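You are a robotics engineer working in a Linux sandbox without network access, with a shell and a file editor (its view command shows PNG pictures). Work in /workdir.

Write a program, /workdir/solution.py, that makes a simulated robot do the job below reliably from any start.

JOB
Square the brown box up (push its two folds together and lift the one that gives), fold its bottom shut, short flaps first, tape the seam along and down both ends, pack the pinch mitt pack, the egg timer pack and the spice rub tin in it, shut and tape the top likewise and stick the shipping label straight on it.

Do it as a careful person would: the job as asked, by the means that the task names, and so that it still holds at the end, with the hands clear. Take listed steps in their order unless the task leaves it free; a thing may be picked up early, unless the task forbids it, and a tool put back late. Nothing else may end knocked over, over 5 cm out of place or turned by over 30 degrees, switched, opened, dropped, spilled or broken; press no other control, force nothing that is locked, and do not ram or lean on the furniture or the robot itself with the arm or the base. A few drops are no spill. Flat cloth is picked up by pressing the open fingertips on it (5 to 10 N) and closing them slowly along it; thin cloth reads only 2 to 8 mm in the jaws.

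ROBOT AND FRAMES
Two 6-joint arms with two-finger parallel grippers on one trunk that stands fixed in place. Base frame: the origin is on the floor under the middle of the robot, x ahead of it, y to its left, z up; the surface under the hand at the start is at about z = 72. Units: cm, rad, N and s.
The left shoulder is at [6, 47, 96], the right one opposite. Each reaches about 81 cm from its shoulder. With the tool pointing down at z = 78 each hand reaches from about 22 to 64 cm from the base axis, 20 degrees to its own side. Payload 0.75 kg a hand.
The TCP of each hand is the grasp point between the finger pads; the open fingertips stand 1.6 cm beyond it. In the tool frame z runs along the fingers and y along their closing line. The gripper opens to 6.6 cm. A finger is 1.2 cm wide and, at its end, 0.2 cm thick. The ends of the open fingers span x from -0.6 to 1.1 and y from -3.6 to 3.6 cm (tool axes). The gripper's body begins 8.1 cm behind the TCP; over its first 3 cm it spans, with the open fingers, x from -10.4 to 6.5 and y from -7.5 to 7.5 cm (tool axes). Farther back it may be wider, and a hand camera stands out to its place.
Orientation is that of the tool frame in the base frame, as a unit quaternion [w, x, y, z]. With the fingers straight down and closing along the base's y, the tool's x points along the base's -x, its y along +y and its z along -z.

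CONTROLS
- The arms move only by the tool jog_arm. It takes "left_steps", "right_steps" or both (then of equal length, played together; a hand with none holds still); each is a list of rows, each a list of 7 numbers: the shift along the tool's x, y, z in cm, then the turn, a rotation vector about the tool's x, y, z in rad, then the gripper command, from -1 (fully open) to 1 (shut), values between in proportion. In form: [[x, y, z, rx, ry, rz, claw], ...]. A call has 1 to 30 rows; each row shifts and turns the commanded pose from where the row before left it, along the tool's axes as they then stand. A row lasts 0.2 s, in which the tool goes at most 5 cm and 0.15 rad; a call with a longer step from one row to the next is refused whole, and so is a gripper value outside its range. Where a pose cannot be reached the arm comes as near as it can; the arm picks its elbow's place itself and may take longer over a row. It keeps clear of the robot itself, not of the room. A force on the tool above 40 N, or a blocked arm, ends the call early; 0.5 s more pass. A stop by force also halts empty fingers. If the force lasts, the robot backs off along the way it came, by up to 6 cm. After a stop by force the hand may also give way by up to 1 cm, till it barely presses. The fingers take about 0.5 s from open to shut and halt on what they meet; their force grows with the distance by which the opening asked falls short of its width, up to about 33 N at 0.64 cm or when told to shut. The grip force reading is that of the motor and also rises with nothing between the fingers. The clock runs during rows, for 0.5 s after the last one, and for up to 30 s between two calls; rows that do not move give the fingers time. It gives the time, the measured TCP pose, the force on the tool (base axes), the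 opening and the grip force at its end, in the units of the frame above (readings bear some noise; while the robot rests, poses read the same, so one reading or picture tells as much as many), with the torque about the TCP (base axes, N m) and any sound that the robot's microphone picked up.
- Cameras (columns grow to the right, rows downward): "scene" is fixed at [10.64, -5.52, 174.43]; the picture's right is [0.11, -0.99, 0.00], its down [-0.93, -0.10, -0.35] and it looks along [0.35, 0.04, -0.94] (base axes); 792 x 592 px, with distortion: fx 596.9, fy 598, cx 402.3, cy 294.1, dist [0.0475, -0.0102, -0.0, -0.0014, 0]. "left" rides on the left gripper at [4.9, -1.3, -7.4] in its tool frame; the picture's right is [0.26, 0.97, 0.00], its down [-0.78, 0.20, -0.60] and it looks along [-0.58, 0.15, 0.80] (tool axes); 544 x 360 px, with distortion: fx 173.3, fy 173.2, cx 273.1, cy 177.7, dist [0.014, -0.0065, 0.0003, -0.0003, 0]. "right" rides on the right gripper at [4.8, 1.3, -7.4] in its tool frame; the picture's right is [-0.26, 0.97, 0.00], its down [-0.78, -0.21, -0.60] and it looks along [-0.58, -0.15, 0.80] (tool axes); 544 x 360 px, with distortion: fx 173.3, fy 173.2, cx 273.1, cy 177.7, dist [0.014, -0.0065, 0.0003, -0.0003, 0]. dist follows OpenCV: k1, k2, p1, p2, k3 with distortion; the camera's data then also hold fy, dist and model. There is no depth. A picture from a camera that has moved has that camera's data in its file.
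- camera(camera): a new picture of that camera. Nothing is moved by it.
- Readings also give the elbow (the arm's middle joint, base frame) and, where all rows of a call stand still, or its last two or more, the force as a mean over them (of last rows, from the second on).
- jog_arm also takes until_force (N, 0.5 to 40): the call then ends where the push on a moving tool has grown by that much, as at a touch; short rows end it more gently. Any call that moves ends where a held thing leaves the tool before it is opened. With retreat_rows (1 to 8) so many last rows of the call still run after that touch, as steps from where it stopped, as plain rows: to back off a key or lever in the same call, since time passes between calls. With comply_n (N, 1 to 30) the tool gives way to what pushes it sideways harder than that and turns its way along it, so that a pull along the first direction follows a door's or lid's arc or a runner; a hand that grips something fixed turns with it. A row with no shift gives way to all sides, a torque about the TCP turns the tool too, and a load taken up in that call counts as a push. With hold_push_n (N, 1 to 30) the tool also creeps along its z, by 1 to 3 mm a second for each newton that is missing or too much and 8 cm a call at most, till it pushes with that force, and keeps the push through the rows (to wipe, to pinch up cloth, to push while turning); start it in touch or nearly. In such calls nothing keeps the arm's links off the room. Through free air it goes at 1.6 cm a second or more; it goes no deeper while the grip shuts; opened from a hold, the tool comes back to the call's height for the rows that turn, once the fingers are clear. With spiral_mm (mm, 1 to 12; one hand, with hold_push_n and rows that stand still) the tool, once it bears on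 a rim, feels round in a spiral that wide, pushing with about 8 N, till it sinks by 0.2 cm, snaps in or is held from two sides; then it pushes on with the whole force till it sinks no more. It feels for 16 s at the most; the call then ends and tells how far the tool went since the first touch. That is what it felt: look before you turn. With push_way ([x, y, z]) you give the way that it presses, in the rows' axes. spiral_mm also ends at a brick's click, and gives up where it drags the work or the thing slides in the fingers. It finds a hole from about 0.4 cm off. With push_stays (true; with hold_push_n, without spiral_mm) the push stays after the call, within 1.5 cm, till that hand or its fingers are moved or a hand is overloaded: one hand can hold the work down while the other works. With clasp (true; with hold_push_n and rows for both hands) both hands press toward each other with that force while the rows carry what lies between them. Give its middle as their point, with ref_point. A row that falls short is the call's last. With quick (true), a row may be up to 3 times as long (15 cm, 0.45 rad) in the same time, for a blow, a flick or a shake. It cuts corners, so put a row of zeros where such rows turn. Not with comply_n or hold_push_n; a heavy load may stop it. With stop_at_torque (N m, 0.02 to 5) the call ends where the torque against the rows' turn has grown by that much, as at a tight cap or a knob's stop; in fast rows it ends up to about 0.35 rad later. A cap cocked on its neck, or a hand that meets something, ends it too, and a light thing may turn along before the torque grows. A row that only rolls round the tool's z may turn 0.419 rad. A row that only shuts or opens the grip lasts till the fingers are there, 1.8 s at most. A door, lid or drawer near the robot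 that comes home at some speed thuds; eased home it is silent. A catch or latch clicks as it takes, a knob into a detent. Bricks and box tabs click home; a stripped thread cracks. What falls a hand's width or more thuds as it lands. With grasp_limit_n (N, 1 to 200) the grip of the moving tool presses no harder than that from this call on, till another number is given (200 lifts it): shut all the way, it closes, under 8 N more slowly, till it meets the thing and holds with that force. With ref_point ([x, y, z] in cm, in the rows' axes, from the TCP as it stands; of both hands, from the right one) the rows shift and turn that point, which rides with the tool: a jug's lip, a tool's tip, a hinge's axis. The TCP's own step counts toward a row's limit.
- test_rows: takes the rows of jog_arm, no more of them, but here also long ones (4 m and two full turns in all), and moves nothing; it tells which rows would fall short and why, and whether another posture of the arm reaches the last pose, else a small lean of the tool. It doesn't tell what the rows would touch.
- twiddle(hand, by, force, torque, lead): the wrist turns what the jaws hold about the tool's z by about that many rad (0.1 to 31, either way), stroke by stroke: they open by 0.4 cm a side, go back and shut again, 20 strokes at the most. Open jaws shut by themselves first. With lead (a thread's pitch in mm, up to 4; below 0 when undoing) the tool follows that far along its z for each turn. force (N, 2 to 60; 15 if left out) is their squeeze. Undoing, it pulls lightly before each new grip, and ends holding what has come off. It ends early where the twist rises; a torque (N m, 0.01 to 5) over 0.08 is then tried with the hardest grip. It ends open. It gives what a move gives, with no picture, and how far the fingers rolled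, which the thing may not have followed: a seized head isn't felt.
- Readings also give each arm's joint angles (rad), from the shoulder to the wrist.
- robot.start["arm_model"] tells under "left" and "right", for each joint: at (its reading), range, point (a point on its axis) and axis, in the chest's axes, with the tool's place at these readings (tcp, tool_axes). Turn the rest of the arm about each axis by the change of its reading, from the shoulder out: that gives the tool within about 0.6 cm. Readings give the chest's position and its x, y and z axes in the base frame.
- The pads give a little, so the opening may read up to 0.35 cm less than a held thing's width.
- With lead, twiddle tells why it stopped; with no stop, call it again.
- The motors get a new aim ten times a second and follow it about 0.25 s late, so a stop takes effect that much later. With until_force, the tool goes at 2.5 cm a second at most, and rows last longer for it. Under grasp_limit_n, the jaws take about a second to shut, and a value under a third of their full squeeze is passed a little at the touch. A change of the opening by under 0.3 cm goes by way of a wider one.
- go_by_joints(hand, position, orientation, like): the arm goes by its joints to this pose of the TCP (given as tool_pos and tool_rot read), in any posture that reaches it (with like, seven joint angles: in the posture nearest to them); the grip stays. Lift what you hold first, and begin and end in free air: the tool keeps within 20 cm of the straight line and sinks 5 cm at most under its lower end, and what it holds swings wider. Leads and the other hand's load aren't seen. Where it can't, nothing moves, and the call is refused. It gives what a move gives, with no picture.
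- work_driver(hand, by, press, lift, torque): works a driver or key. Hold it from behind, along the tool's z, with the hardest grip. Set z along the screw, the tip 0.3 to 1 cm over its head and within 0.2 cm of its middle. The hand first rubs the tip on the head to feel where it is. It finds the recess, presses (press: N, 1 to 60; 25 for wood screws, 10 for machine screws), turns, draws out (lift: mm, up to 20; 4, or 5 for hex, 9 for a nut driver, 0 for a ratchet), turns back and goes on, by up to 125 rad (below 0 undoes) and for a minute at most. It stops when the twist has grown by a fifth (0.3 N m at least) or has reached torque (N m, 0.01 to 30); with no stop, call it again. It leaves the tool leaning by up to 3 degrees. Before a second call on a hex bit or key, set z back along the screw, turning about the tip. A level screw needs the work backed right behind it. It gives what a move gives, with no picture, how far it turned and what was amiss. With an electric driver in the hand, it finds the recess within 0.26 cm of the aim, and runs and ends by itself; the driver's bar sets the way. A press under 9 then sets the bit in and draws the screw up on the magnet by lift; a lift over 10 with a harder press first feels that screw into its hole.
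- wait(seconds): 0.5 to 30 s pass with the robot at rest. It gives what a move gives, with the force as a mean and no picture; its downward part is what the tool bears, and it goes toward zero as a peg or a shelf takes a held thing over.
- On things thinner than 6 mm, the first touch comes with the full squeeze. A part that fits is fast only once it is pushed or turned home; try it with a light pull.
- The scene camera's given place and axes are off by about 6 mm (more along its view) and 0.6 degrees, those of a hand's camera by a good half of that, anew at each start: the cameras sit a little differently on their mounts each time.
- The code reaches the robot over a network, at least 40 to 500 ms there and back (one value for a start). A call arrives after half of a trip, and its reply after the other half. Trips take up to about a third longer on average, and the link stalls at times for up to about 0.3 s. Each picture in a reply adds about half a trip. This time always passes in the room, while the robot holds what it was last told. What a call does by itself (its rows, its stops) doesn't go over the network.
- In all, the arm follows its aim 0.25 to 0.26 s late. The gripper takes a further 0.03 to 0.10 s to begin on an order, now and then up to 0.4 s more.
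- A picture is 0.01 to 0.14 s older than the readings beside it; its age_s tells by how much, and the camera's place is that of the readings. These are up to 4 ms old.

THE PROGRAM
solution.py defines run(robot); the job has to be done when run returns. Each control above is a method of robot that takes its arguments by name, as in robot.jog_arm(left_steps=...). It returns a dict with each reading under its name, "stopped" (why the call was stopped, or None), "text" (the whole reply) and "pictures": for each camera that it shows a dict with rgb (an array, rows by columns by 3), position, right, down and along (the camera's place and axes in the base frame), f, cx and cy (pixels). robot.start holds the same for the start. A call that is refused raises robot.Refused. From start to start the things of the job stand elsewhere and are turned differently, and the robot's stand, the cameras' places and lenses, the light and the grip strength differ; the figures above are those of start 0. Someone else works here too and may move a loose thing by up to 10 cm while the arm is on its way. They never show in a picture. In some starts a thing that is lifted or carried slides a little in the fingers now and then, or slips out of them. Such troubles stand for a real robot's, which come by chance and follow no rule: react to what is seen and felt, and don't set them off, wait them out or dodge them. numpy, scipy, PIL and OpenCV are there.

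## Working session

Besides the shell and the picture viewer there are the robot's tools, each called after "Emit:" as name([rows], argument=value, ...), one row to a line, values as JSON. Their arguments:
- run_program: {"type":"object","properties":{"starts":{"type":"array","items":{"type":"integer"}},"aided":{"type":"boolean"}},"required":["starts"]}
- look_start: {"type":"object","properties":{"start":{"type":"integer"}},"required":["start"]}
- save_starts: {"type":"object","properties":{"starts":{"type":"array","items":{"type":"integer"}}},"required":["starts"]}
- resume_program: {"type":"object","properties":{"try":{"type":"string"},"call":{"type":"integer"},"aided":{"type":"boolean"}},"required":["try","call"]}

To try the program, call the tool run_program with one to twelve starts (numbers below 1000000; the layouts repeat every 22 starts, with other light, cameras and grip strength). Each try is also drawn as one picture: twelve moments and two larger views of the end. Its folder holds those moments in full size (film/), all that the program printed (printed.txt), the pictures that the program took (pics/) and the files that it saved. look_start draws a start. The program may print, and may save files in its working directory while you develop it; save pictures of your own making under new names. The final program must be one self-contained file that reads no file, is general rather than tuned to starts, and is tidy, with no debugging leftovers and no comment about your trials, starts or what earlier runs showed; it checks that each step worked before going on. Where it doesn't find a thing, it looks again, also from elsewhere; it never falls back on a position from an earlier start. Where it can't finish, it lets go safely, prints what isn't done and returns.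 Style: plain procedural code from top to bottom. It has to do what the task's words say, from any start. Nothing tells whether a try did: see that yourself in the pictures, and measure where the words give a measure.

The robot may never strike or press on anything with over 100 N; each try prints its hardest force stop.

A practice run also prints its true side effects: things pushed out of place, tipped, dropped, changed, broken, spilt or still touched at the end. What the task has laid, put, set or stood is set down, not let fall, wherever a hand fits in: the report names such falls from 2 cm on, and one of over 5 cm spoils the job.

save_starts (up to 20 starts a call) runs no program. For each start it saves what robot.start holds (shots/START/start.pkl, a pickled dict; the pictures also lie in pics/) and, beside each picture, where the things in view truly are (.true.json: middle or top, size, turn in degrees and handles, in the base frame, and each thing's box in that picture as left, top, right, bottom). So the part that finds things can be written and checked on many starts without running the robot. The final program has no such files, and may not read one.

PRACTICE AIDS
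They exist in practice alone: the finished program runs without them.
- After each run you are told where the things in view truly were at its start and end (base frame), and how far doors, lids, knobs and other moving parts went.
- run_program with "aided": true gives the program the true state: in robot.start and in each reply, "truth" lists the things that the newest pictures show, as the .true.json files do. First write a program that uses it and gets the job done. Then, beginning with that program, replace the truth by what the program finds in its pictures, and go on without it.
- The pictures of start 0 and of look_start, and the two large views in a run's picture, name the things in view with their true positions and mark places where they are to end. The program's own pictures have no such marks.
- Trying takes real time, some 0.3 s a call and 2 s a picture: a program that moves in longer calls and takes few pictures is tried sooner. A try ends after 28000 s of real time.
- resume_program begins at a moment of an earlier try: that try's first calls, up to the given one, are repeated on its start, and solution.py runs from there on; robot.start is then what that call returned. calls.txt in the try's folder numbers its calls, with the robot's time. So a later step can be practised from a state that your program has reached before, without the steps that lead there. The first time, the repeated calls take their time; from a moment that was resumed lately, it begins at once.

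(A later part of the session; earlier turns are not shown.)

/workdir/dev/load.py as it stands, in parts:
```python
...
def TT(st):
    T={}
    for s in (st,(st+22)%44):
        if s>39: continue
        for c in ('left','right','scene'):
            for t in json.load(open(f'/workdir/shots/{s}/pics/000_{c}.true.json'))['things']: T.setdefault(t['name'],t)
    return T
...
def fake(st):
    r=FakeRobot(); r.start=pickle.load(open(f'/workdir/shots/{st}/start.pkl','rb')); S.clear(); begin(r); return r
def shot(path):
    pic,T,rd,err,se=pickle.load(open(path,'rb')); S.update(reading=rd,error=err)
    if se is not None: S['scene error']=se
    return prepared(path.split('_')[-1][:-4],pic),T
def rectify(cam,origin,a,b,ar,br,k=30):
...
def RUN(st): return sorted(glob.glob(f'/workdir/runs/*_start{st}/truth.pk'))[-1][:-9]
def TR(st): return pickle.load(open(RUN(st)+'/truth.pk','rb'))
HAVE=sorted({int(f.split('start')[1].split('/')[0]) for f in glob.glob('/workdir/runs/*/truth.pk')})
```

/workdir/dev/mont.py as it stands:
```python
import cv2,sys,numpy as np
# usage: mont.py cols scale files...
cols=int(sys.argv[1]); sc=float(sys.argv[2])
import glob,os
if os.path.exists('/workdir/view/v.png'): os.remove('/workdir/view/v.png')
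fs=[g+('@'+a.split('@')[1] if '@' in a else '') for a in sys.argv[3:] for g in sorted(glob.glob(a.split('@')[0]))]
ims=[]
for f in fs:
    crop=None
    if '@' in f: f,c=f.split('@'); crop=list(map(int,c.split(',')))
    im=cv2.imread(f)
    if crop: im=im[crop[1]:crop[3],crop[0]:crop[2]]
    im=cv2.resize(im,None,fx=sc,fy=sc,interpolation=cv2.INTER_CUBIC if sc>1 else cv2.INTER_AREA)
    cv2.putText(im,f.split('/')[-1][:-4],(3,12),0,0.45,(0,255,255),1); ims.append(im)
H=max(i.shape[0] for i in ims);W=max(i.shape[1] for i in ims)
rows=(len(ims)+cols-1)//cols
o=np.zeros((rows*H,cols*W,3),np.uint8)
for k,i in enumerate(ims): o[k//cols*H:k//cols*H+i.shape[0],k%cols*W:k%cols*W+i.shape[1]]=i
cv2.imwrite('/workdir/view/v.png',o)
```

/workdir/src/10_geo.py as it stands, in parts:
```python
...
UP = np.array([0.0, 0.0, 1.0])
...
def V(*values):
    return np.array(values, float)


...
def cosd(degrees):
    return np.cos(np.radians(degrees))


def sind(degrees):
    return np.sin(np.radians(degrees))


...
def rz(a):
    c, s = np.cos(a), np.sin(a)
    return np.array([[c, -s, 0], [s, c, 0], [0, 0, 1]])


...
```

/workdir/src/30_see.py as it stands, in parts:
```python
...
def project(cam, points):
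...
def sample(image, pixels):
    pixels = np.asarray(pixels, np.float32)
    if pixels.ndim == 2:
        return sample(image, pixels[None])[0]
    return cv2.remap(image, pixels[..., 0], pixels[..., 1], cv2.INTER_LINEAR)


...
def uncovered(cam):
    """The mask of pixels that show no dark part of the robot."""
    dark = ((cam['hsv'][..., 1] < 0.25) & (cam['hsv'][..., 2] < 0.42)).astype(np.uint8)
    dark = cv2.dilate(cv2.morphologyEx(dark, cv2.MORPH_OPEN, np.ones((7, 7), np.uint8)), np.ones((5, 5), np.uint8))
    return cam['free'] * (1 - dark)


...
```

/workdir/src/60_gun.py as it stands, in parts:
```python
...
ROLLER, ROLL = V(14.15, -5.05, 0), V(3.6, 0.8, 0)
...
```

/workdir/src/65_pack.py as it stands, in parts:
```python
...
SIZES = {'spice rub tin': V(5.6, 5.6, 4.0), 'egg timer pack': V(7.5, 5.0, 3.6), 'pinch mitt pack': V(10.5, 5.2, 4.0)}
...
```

```bash
cd /workdir && ls runs/074_start0 runs/074_start7 | tr '\n' ' '; python3 dev/mont.py 2 1.0 'runs/074_start0/*_scene.png' 'runs/074_start7/*_scene.png'
```

```text
runs/074_start0: 003_left.pkl 003_left.png 005_left.pkl 005_left.png 007_left.pkl 007_left.png 010_left.pkl 010_left.png 013_left.pkl 013_left.png 015_left.pkl 015_left.png 018_right.pkl 018_right.png 020_right.pkl 020_right.png 022_right.pkl 022_right.png 024_right.pkl 024_right.png 026_right.pkl 026_right.png 028_right.pkl 028_right.png 030_scene.pkl 030_scene.png 032_right.pkl 032_right.png 034_right.pkl 034_right.png 036_left.pkl 036_left.png 038_left.pkl 038_left.png 040_left.pkl 040_left.png 042_scene.pkl 042_scene.png calls.txt cp_survey.pkl data.pkl film film.png log.txt pics printed.txt solution.py truth.pk  runs/074_start7: 003_left.pkl 003_left.png 005_left.pkl 005_left.png 007_left.pkl 007_left.png 010_left.pkl 010_left.png 013_left.pkl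 013_left.png 017_left.pkl 017_left.png 020_right.pkl 020_right.png 022_right.pkl 022_right.png 024_right.pkl 024_right.png 026_right.pkl 026_right.png 028_right.pkl 028_right.png 030_right.pkl 030_right.png 032_scene.pkl 032_scene.png 034_right.pkl 034_right.png 036_right.pkl 036_right.png 038_left.pkl 038_left.png 040_left.pkl 040_left.png 042_left.pkl 042_left.png 044_scene.pkl 044_scene.png calls.txt cp_survey.pkl data.pkl film film.png log.txt pics printed.txt solution.py truth.pk 
```

View /workdir/view/v.png

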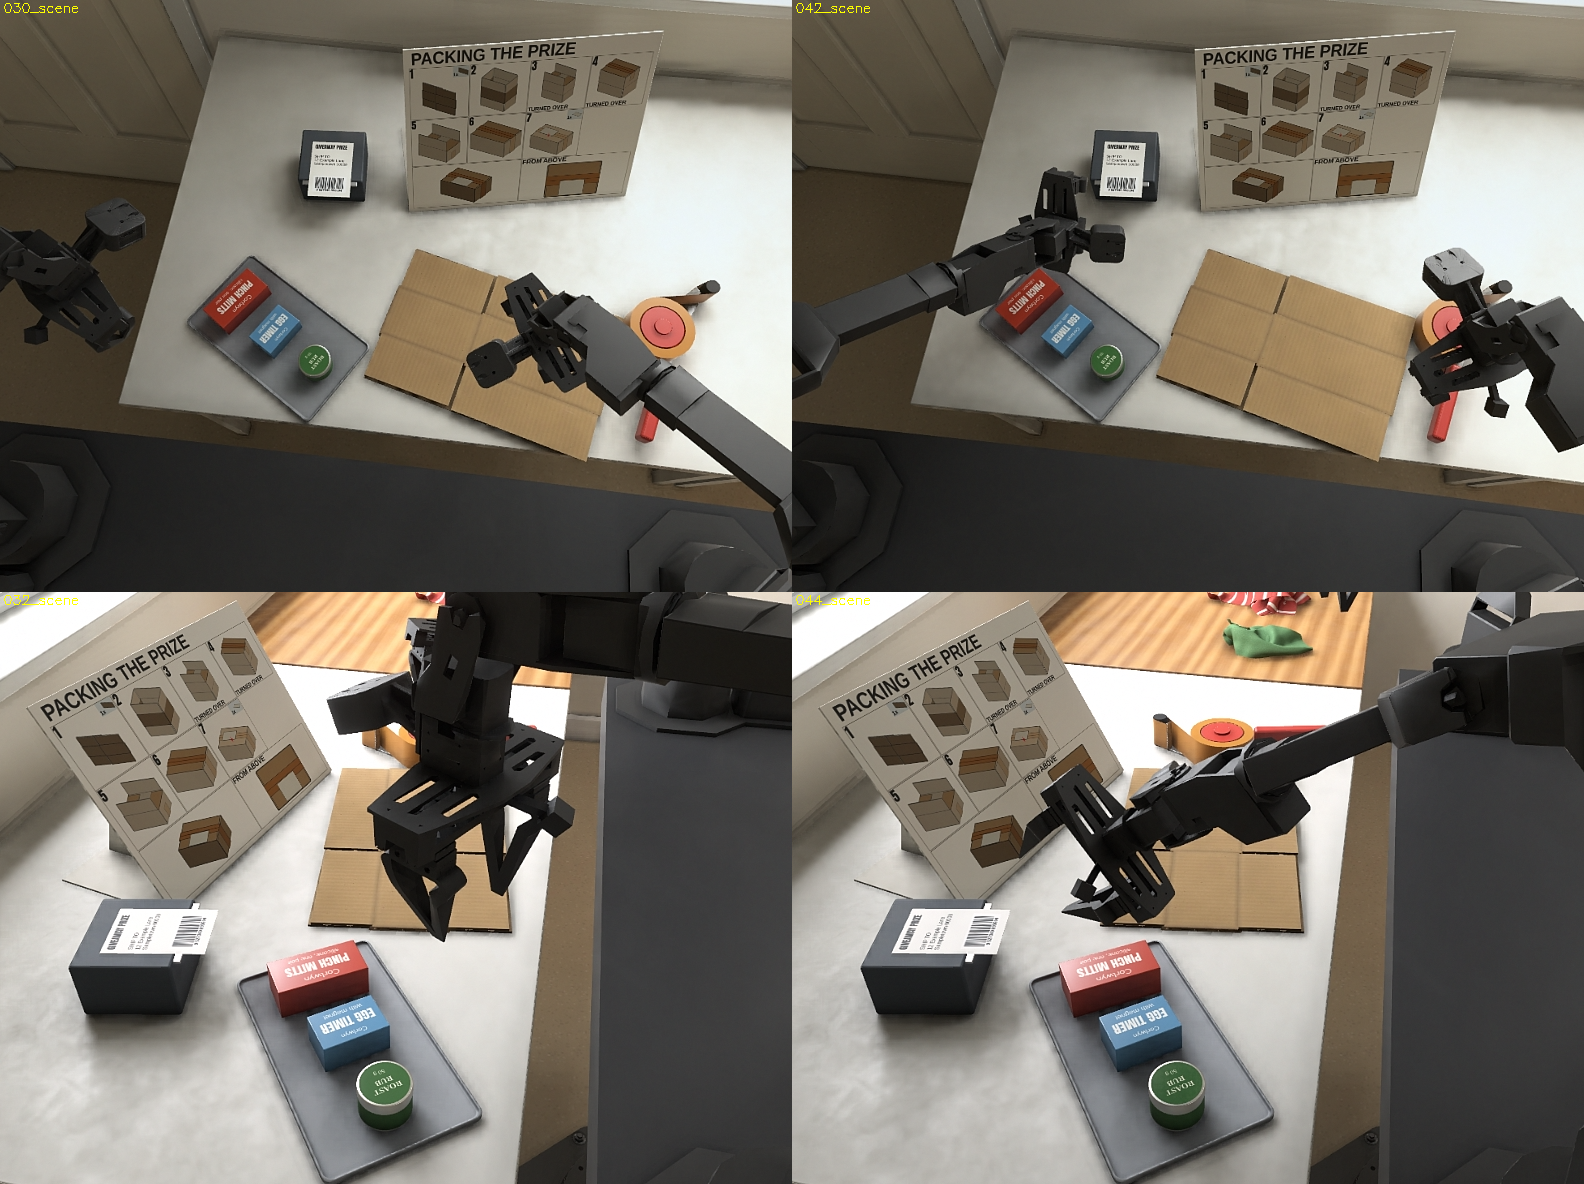

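```bash
cd /workdir && python3 dev/mont.py 3 1.0 'runs/074_start0/03[2468]_*.png' 'runs/074_start0/040_*.png' runs/074_start0/003_left.png 'runs/072_start20/03[0468]_[lr]*.png' 'runs/072_start20/04*_l*.png' 'runs/072_start20/018_*.png'; python3 - <<'E'
exec(open('/workdir/dev/load.py').read())
for st in range(22):
    r=fake(st); c=r.start['pictures']['scene']; T=TT(st)
    l=T.get('box leaflet'); 
    print(st, c['position'].round(0), l and (l['centre'],l['size'],l['yaw']), [k for k in T if not k.startswith('brown') and k not in ('box leaflet','prize tray','red tape gun','label feeder','shipping label',*SIZES)])
E
```

```text
0 [ 11.  -6. 174.] None []
1 [ 17. -84. 107.] None []
2 [  3.  -9. 209.] None []
3 [ 11. -83. 117.] None []
4 [ 21.  -6. 175.] ([75.0, -16.2, 85.3], [42.0, 19.3, 26.5], -79.0) []
5 [ 23. -25. 177.] None []
6 [ 22. -10. 178.] None []
7 [ 25.  77. 138.] None []
8 [ 14.   9. 174.] ([68.8, -11.1, 85.3], [42.0, 19.3, 26.5], -87.0) []
9 [ 26.  21. 169.] None []
10 [ 17. -15. 174.] ([67.7, -15.8, 85.3], [42.0, 19.3, 26.5], -92.0) []
11 [  1.  18. 185.] None []
12 [  3.  76. 122.] None []
13 [-20.  44. 118.] None []
14 [ 11. -22. 174.] ([71.5, -29.9, 85.3], [42.0, 19.3, 26.5], -79.0) []
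15 [  0.  -5. 225.] None []
16 [ 42. -76. 151.] None []
17 [  13. -120.  134.] None []
18 [ 36. -58. 156.] None []
19 [ 22.  -6. 178.] None []
20 [ 11. -15. 178.] None []
21 [ 13.   2. 174.] None []
```

View /workdir/view/v.png

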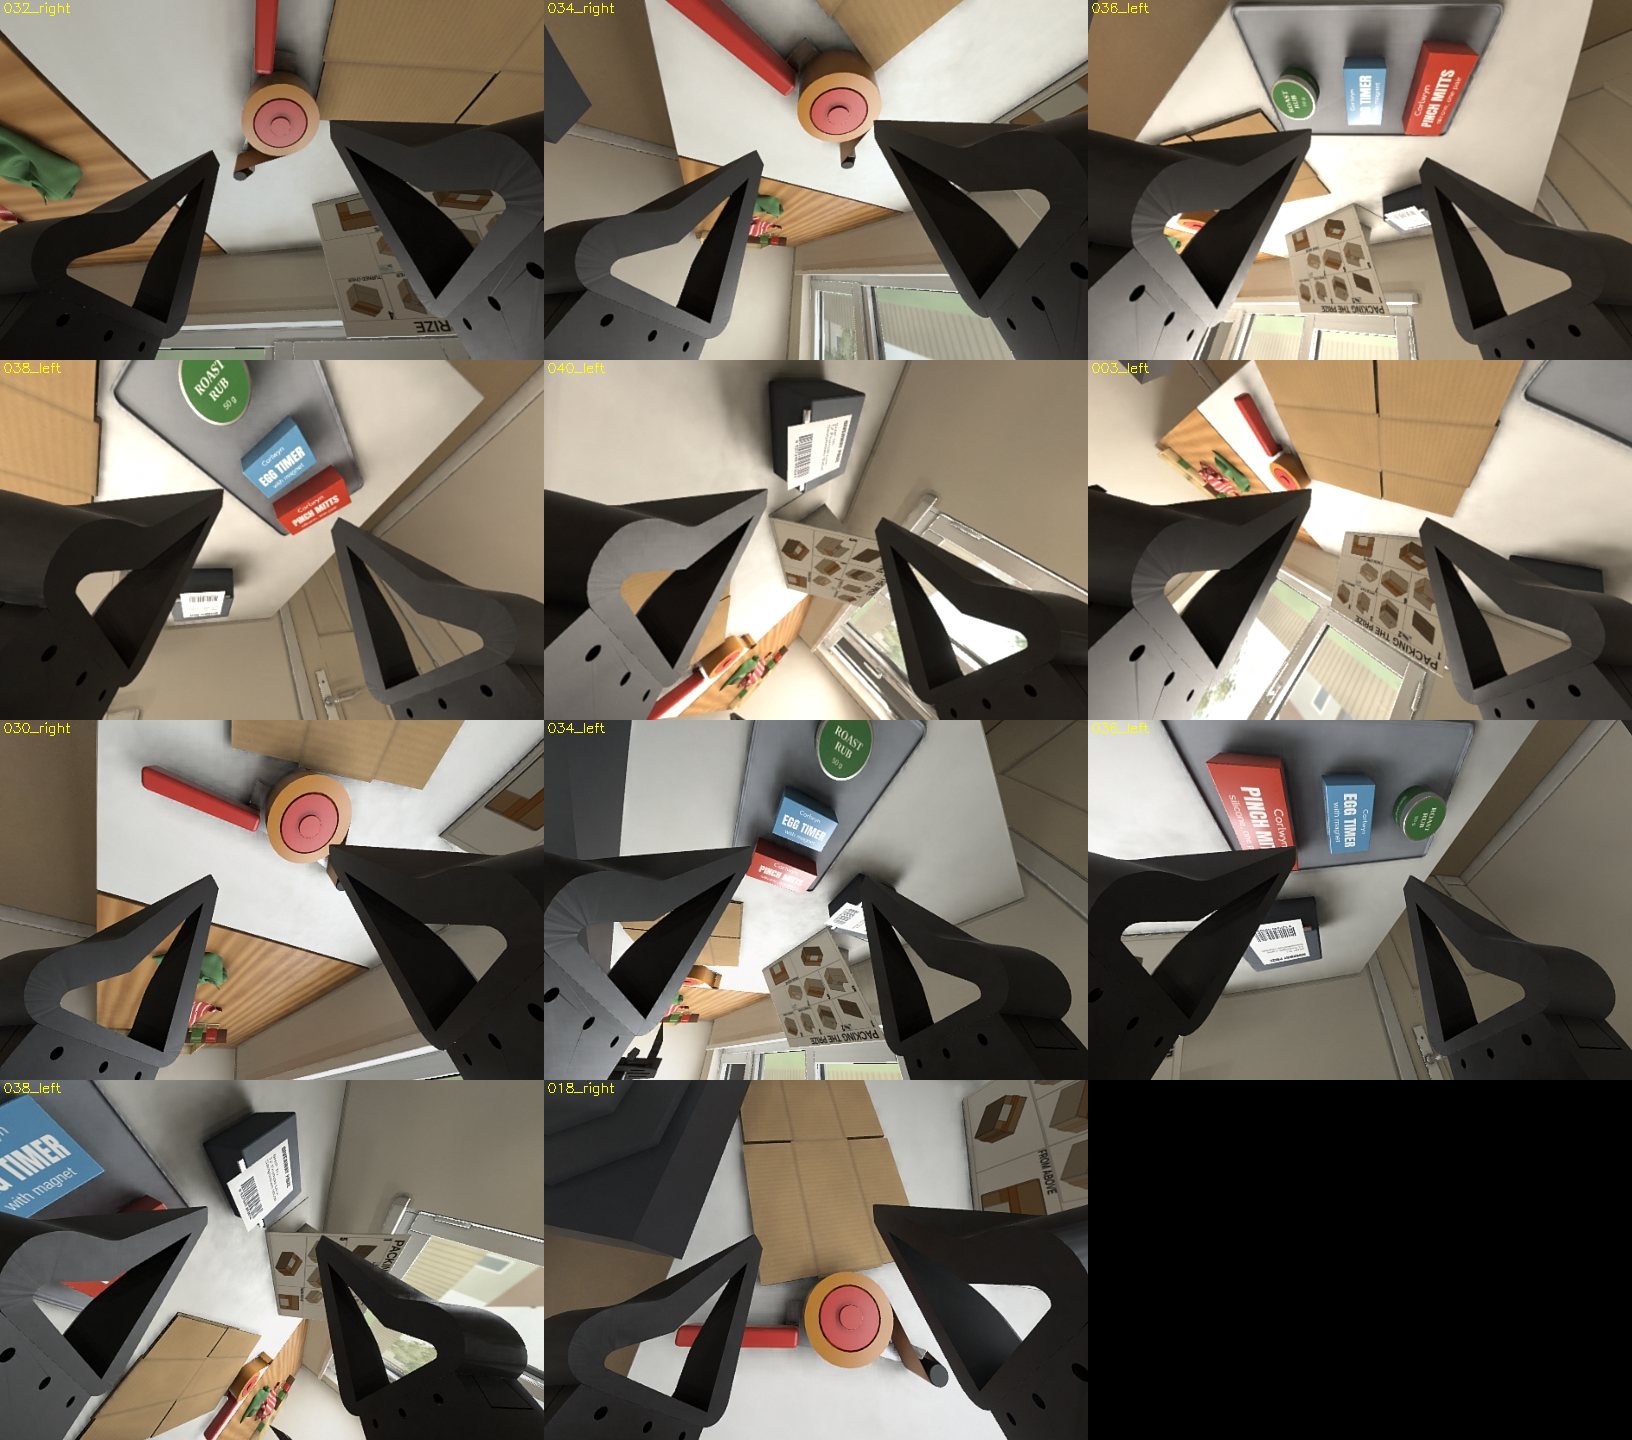

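```bash
cd /workdir && for r in 029 043 053 061 062 063 064 068 069 070; do echo $r $(cd runs/${r}_start3; ls [0-9]*.png | sed 's/.png//' | tr '\n' ' '); done; ls runs/076_start7/[0-9]*.png | wc -l; ls runs/*/[0-9]*_right.png | grep -E 'runs/0(5[2-9]|6[0-8])' | tr '\n' ' ' | sed 's/runs.//g'
```

```text
029 078_scene 086_scene 088_scene 090_scene 092_scene 094_scene 096_scene 104_scene 106_scene 108_scene 110_scene 114_scene 116_scene 118_scene
043 097_scene 109_scene 112_scene 115_scene 118_scene 127_scene 137_scene 141_scene 144_scene 147_scene 150_scene
053 182_scene 192_scene 199_scene 207_scene 209_left
061 203_scene 208_scene 211_scene 216_left 217_scene
062 225_scene 227_scene 229_scene 231_scene 233_scene 235_scene 244_scene 246_scene 248_scene 250_scene 252_scene 254_scene
063 260_scene 261_left 262_right 273_scene 274_left 278_scene 279_left 280_right 293_scene 294_right 297_scene 298_right 300_scene 301_left 302_right 313_scene 314_left 318_scene 319_left 320_right 331_scene 332_right 335_scene 336_right 338_scene 339_left 340_right 352_scene 353_left 357_scene 358_left 359_right 372_scene 373_right 376_scene 377_right
064 387_scene 398_scene 401_scene 404_scene 407_scene 408_right 418_scene 429_scene 433_scene 436_scene 439_scene 442_scene 466_scene
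068 467_scene 489_scene 490_left 499_scene 500_right 503_left
069 508_scene 509_left 512_scene 513_left 515_scene 516_left 518_scene 520_scene 522_scene 523_left 525_scene 526_left
070 530_scene 532_scene 534_scene 538_scene 540_scene 542_scene 544_scene 546_scene 548_scene 552_scene
10
063_start3/262_right.png 063_start3/280_right.png 063_start3/294_right.png 063_start3/298_right.png 063_start3/302_right.png 063_start3/320_right.png 063_start3/332_right.png 063_start3/336_right.png 063_start3/340_right.png 063_start3/359_right.png 063_start3/373_right.png 063_start3/377_right.png 064_start3/408_right.png 065_start3/473_right.png 065_start3/479_right.png 065_start3/483_right.png 067_start3/505_right.png 068_start3/500_right.png 
```

```bash
cd /workdir && python3 dev/mont.py 3 1.0 runs/065_start3/473_right.png runs/065_start3/479_right.png runs/065_start3/483_right.png runs/061_start3/216_left.png runs/068_start3/490_left.png runs/068_start3/500_right.png runs/064_start3/408_right.png runs/063_start3/377_right.png runs/069_start3/526_left.png
```

```text
(no output)
```

View /workdir/view/v.png

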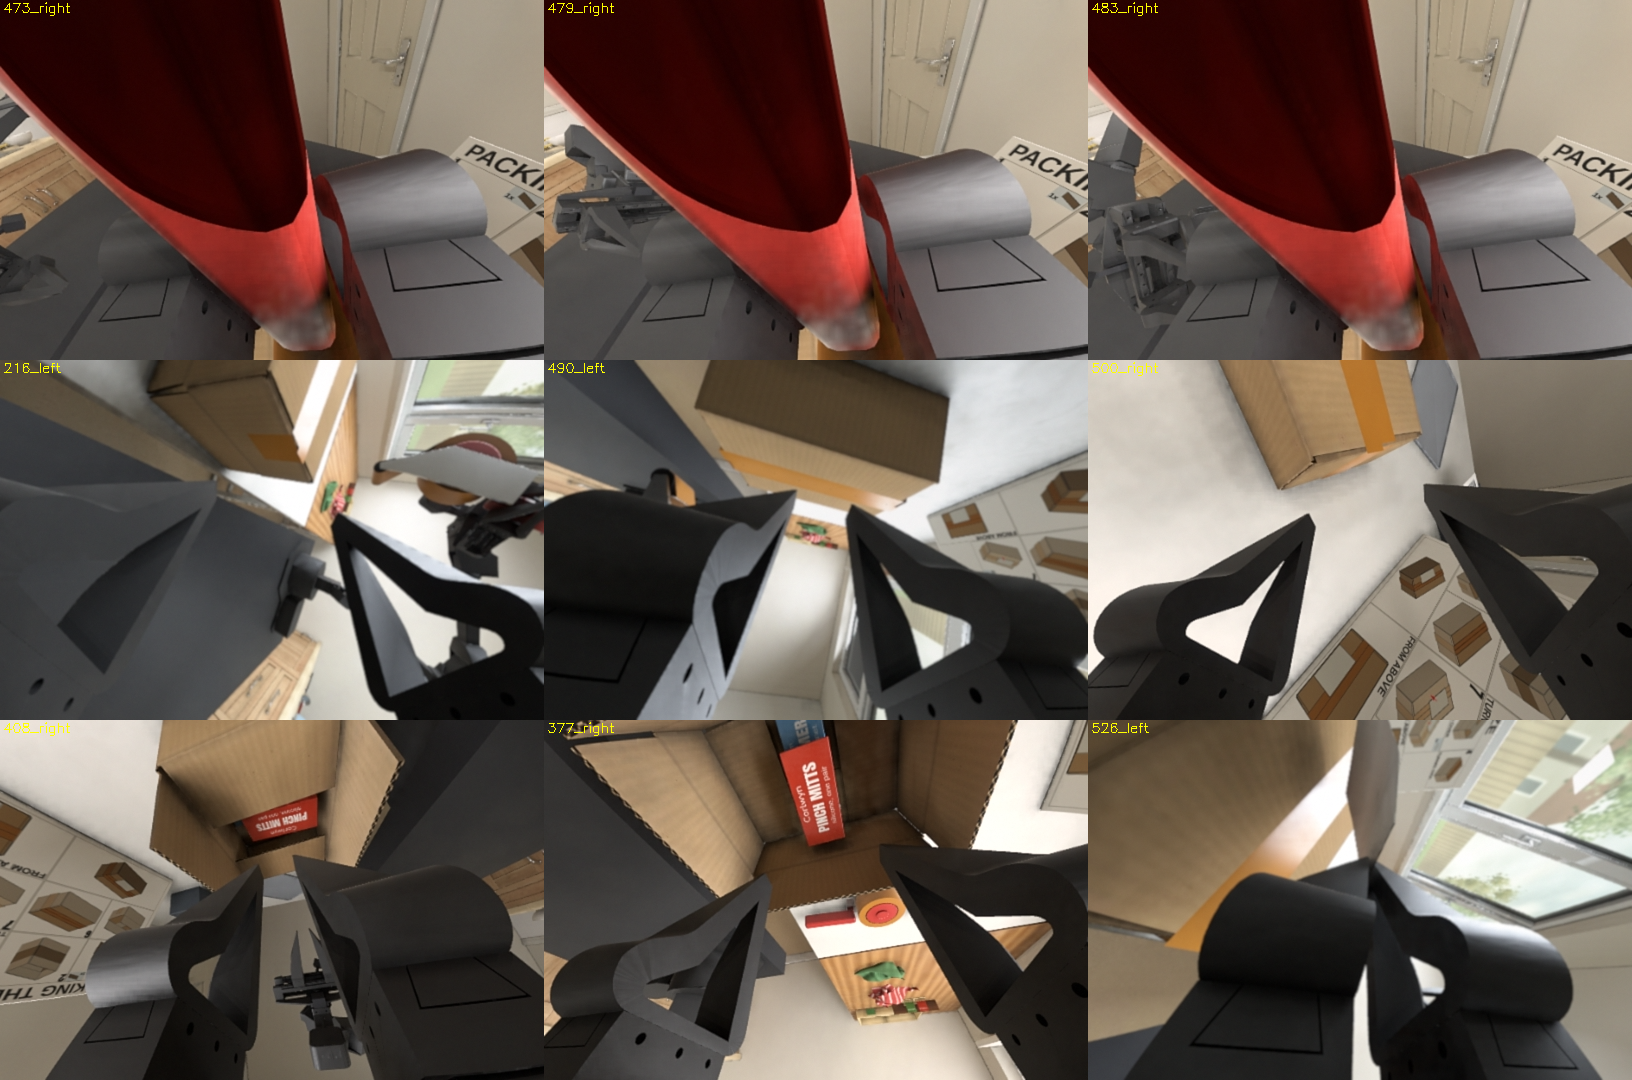

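```bash
cd /workdir && cat > dev/t31.py <<'E'
exec(open('/workdir/dev/load.py').read())
from collections import defaultdict
D=defaultdict(list)
for st in HAVE:
    T=TR(st); fake(st)
    l=T['box leaflet']; t=T['prize tray']; g=T['red tape gun']; f=T.get('label feeder'); lb=T['shipping label']
    print(st,'leaf',l['centre'][:2],l['yaw'],'tray',t['centre'][:2],t['yaw'],[ (n[0],(np.array(T[n]['centre'][:2])-t['centre'][:2])@rz(np.radians(t['yaw']))[:2,:2].round(3),T[n]['yaw']-t['yaw']) for n in list(SIZES)[1:]], 'feed', f and ((V(*f['centre'])-lb['centre'])@rz(np.radians(lb['yaw']+90)),f['size'],f['yaw']-lb['yaw']))
    for f in sorted(glob.glob(RUN(st)+'/[0-9]*.pkl')):
        cam,Tp=shot(f)
        def put(k,name,pts):
            if name not in Tp: return
            t=T[name]; P=V(*pts)@rz(np.radians(t['yaw'])).T+t['centre']; px=project(cam,P)
            ok=sample(cam['free'] if k in('tray','feeder') else uncovered(cam),px)>0.9
            if ok.sum()>len(ok)*0.7:
                h=sample(cam['hsv'],px)[ok]; h[:,0]=(h[:,0]+60)%360-60; D[k].append(np.median(h,0))
        rng=np.random.default_rng(0)
        for n,s in SIZES.items():
            put(n,n,rng.uniform(-.35,.35,(30,3))*s*V(1,1,0)+V(0,0,s[2]/2))
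        a=np.linspace(0,6.2,20); ring=np.c_[np.cos(a),np.sin(a),0*a]
        put('hub','red tape gun',ROLL+ring*2.5+V(0,0,2.5)); put('roll','red tape gun',ROLL+ring*4.7+V(0,0,2.5))
        put('handle','red tape gun',[(u,-1.7,1.4) for u in range(-14,-4)])
        put('tray','prize tray',[(x,y,0) for x in(-7,7) for y in range(-12,13,3)])
        put('table','prize tray',[(x,y,0) for x in(-11,11) for y in range(-12,13,3)])
        put('label','shipping label',[(x,y,0) for x in(-3.4,3.4) for y in range(-5,6)])
        put('feeder','shipping label',[(x,y,-0.1) for x in(-4.8,4.8) for y in range(0,7)])
for k,v in D.items():
    print(k,len(v),*[np.percentile(np.array(v)[:,i],(1,10,50,90,99)).round(2) for i in range(3)])
print(T['box leaflet']);print(T['label feeder'] if 'label feeder' in T else '')
E
python3 dev/t31.py | sed 's/array//g'
```

```text
Traceback (most recent call last):
  File "/workdir/dev/t31.py", line 6, in <module>
    l=T['box leaflet']; t=T['prize tray']; g=T['red tape gun']; f=T.get('label feeder'); lb=T['shipping label']
      ~^^^^^^^^^^^^^^^
KeyError: 'box leaflet'
```

```bash
cd /workdir && sed -i "s/l=T\['box leaflet'\]/l=T.get('box leaflet',dict(centre=[0,0],yaw=0))/; s/^print(T\['box leaflet'\]);/print(TR(20)['box leaflet']);/" dev/t31.py && python3 dev/t31.py | sed 's/array//g'
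```

```text
0 leaf [0, 0] 0 tray [38.3, 20.2] 148.0 [('e', ([0., 0.]), 0.0), ('p', ([ 0.1 , -9.02]), -3.0)] feed (([ 2.51,  0.03, -3.8 ]), [12.0, 11.8, 7.5], 0.0)
1 leaf [0, 0] 0 tray [39.4, 26.6] -36.0 [('e', ([0., 0.]), 0.0), ('p', ([ 0.  , -9.02]), -4.0)] feed (([ 2.56, -0.06, -3.8 ]), [12.0, 11.8, 7.5], 0.0)
2 leaf [72.7, -18.3] -89.0 tray [39.0, 26.5] -22.0 [('e', ([0., 0.]), 0.0), ('p', ([-0.04, -8.97]), -4.0)] feed (([ 2.56, -0.02, -3.8 ]), [12.0, 11.8, 7.5], 0.0)
4 leaf [75.0, -16.2] -79.0 tray [39.2, 23.6] 21.0 [('e', ([0., 0.]), 0.0), ('p', ([-0.02, -8.99]), -3.0)] feed (([ 2.6 , -0.02, -3.8 ]), [12.0, 11.8, 7.5], 0.0)
5 leaf [0, 0] 0 tray [41.8, 26.4] 36.0 [('e', ([0., 0.]), 0.0), ('p', ([-0.  , -9.02]), -4.0)] feed (([ 2.62,  0.03, -3.8 ]), [12.0, 11.8, 7.5], 0.0)
6 leaf [75.3, -11.0] -90.0 tray [43.6, 30.5] 81.0 [('e', ([0., 0.]), 0.0), ('p', ([-0.09, -9.03]), -4.0)] feed (([ 2.6,  0. , -3.8]), [12.0, 11.8, 7.5], 0.0)
7 leaf [75.3, -15.5] -102.0 tray [42.6, 23.0] 38.0 [('e', ([0., 0.]), 0.0), ('p', ([ 0.1 , -8.97]), -3.0)] feed (([ 2.55, -0.03, -3.8 ]), [12.0, 11.8, 7.5], 0.0)
8 leaf [68.8, -11.1] -87.0 tray [40.7, 21.9] 23.0 [('e', ([0., 0.]), 0.0), ('p', ([ 0.07, -9.05]), -4.0)] feed (([ 2.56,  0.06, -3.8 ]), [12.0, 11.8, 7.5], 0.0)
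9 leaf [0, 0] 0 tray [44.1, 15.0] -4.0 [('e', ([0., 0.]), 0.0), ('p', ([ 0.02, -8.92]), -4.0)] feed (([ 2.62, -0.01, -3.8 ]), [12.0, 11.8, 7.5], 0.0)
10 leaf [67.7, -15.8] -92.0 tray [39.4, 18.0] 140.0 [('e', ([0., 0.]), 0.0), ('p', ([-0.01, -9.01]), -4.0)] feed (([ 2.55,  0.03, -3.8 ]), [12.0, 11.8, 7.5], 0.0)
13 leaf [74.1, -19.5] -81.0 tray [42.3, 16.8] -98.0 [('e', ([0., 0.]), 0.0), ('p', ([ 0.05, -8.98]), -3.0)] feed (([ 2.53,  0.11, -3.8 ]), [12.0, 11.8, 7.5], 0.0)
20 leaf [0, 0] 0 tray [34.5, 9.3] 14.0 [('e', ([0., 0.]), 0.0), ('p', ([ 0.03, -8.97]), -3.0)] feed (([ 2.55,  0.01, -3.8 ]), [12.0, 11.8, 7.5], 0.0)
21 leaf [78.1, -24.7] -85.0 tray [38.8, 14.1] 156.0 [('e', ([0., 0.]), 0.0), ('p', ([ 0.05, -8.96]), -4.0)] feed (([ 2.6 , -0.02, -3.8 ]), [12.0, 11.8, 7.5], 0.0)
handle 64 [ 2.5   3.16  4.54 27.91 51.7 ] [0.05 0.13 0.64 0.71 0.74] [0.55 0.68 0.8  0.92 1.  ]
spice rub tin 65 [ 76.89  93.48 104.63 113.08 135.22] [0.1  0.28 0.39 0.46 0.47] [0.29 0.35 0.43 0.54 0.76]
hub 113 [-1.34  1.31  5.53 24.11 43.2 ] [0.05 0.36 0.51 0.61 0.65] [0.51 0.78 0.9  0.97 1.  ]
roll 106 [23.71 26.69 29.69 32.74 40.85] [0.08 0.25 0.43 0.6  0.66] [0.54 0.79 0.89 0.98 1.  ]
egg timer pack 72 [ 49.12 200.01 203.26 205.34 208.18] [0.08 0.17 0.3  0.39 0.47] [0.33 0.58 0.71 0.89 0.96]
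pinch mitt pack 66 [  3.34   7.8    9.74  11.41 123.42] [0.   0.16 0.49 0.6  0.67] [0.56 0.63 0.77 0.95 1.  ]
tray 60 [ 10.72  18.74 150.12 214.1  226.14] [0.02 0.02 0.04 0.09 0.16] [0.32 0.39 0.49 0.64 0.69]
feeder 79 [ 22.31  35.68 182.13 211.01 215.88] [0.02 0.03 0.06 0.12 0.19] [0.23 0.26 0.41 0.53 0.62]
table 31 [ 29.92  33.35  48.18  68.23 120.96] [0.03 0.03 0.07 0.11 0.13] [0.56 0.61 0.7  0.83 0.95]
label 40 [ 26.09  33.36  60.68 191.24 209.59] [0.   0.01 0.03 0.06 0.16] [0.4  0.59 0.89 0.99 1.  ]Traceback (most recent call last):
  File "/workdir/dev/t31.py", line 28, in <module>
    print(TR(20)['box leaflet']);print(T['label feeder'] if 'label feeder' in T else '')
          ~~~~~~^^^^^^^^^^^^^^^
KeyError: 'box leaflet'
```

```bash
cd /workdir && cat > dev/t32.py <<'E'
exec(open('/workdir/dev/load.py').read())
ims=[]
for st in (8,10,7,4):
    T=TR(st); fake(st); l=T['box leaflet']; R=rz(np.radians(l['yaw'])); c=V(*l['centre'])
    cam,_=shot(sorted(glob.glob(RUN(st)+'/*_scene.pkl'))[-1])
    o=c+R@V(0,-9.65,-13.25)
    for tilt in (62,):
        ims.append(rectify(cam,o,R[:,0],R[:,1]*cosd(tilt)+UP*sind(tilt),(-25,25),(-4,34),14))
cv2.imwrite('/workdir/view/v.png',np.vstack([np.hstack(ims[:2]),np.hstack(ims[2:])]))
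E
python3 dev/t32.py
```

```text
(no output)
```

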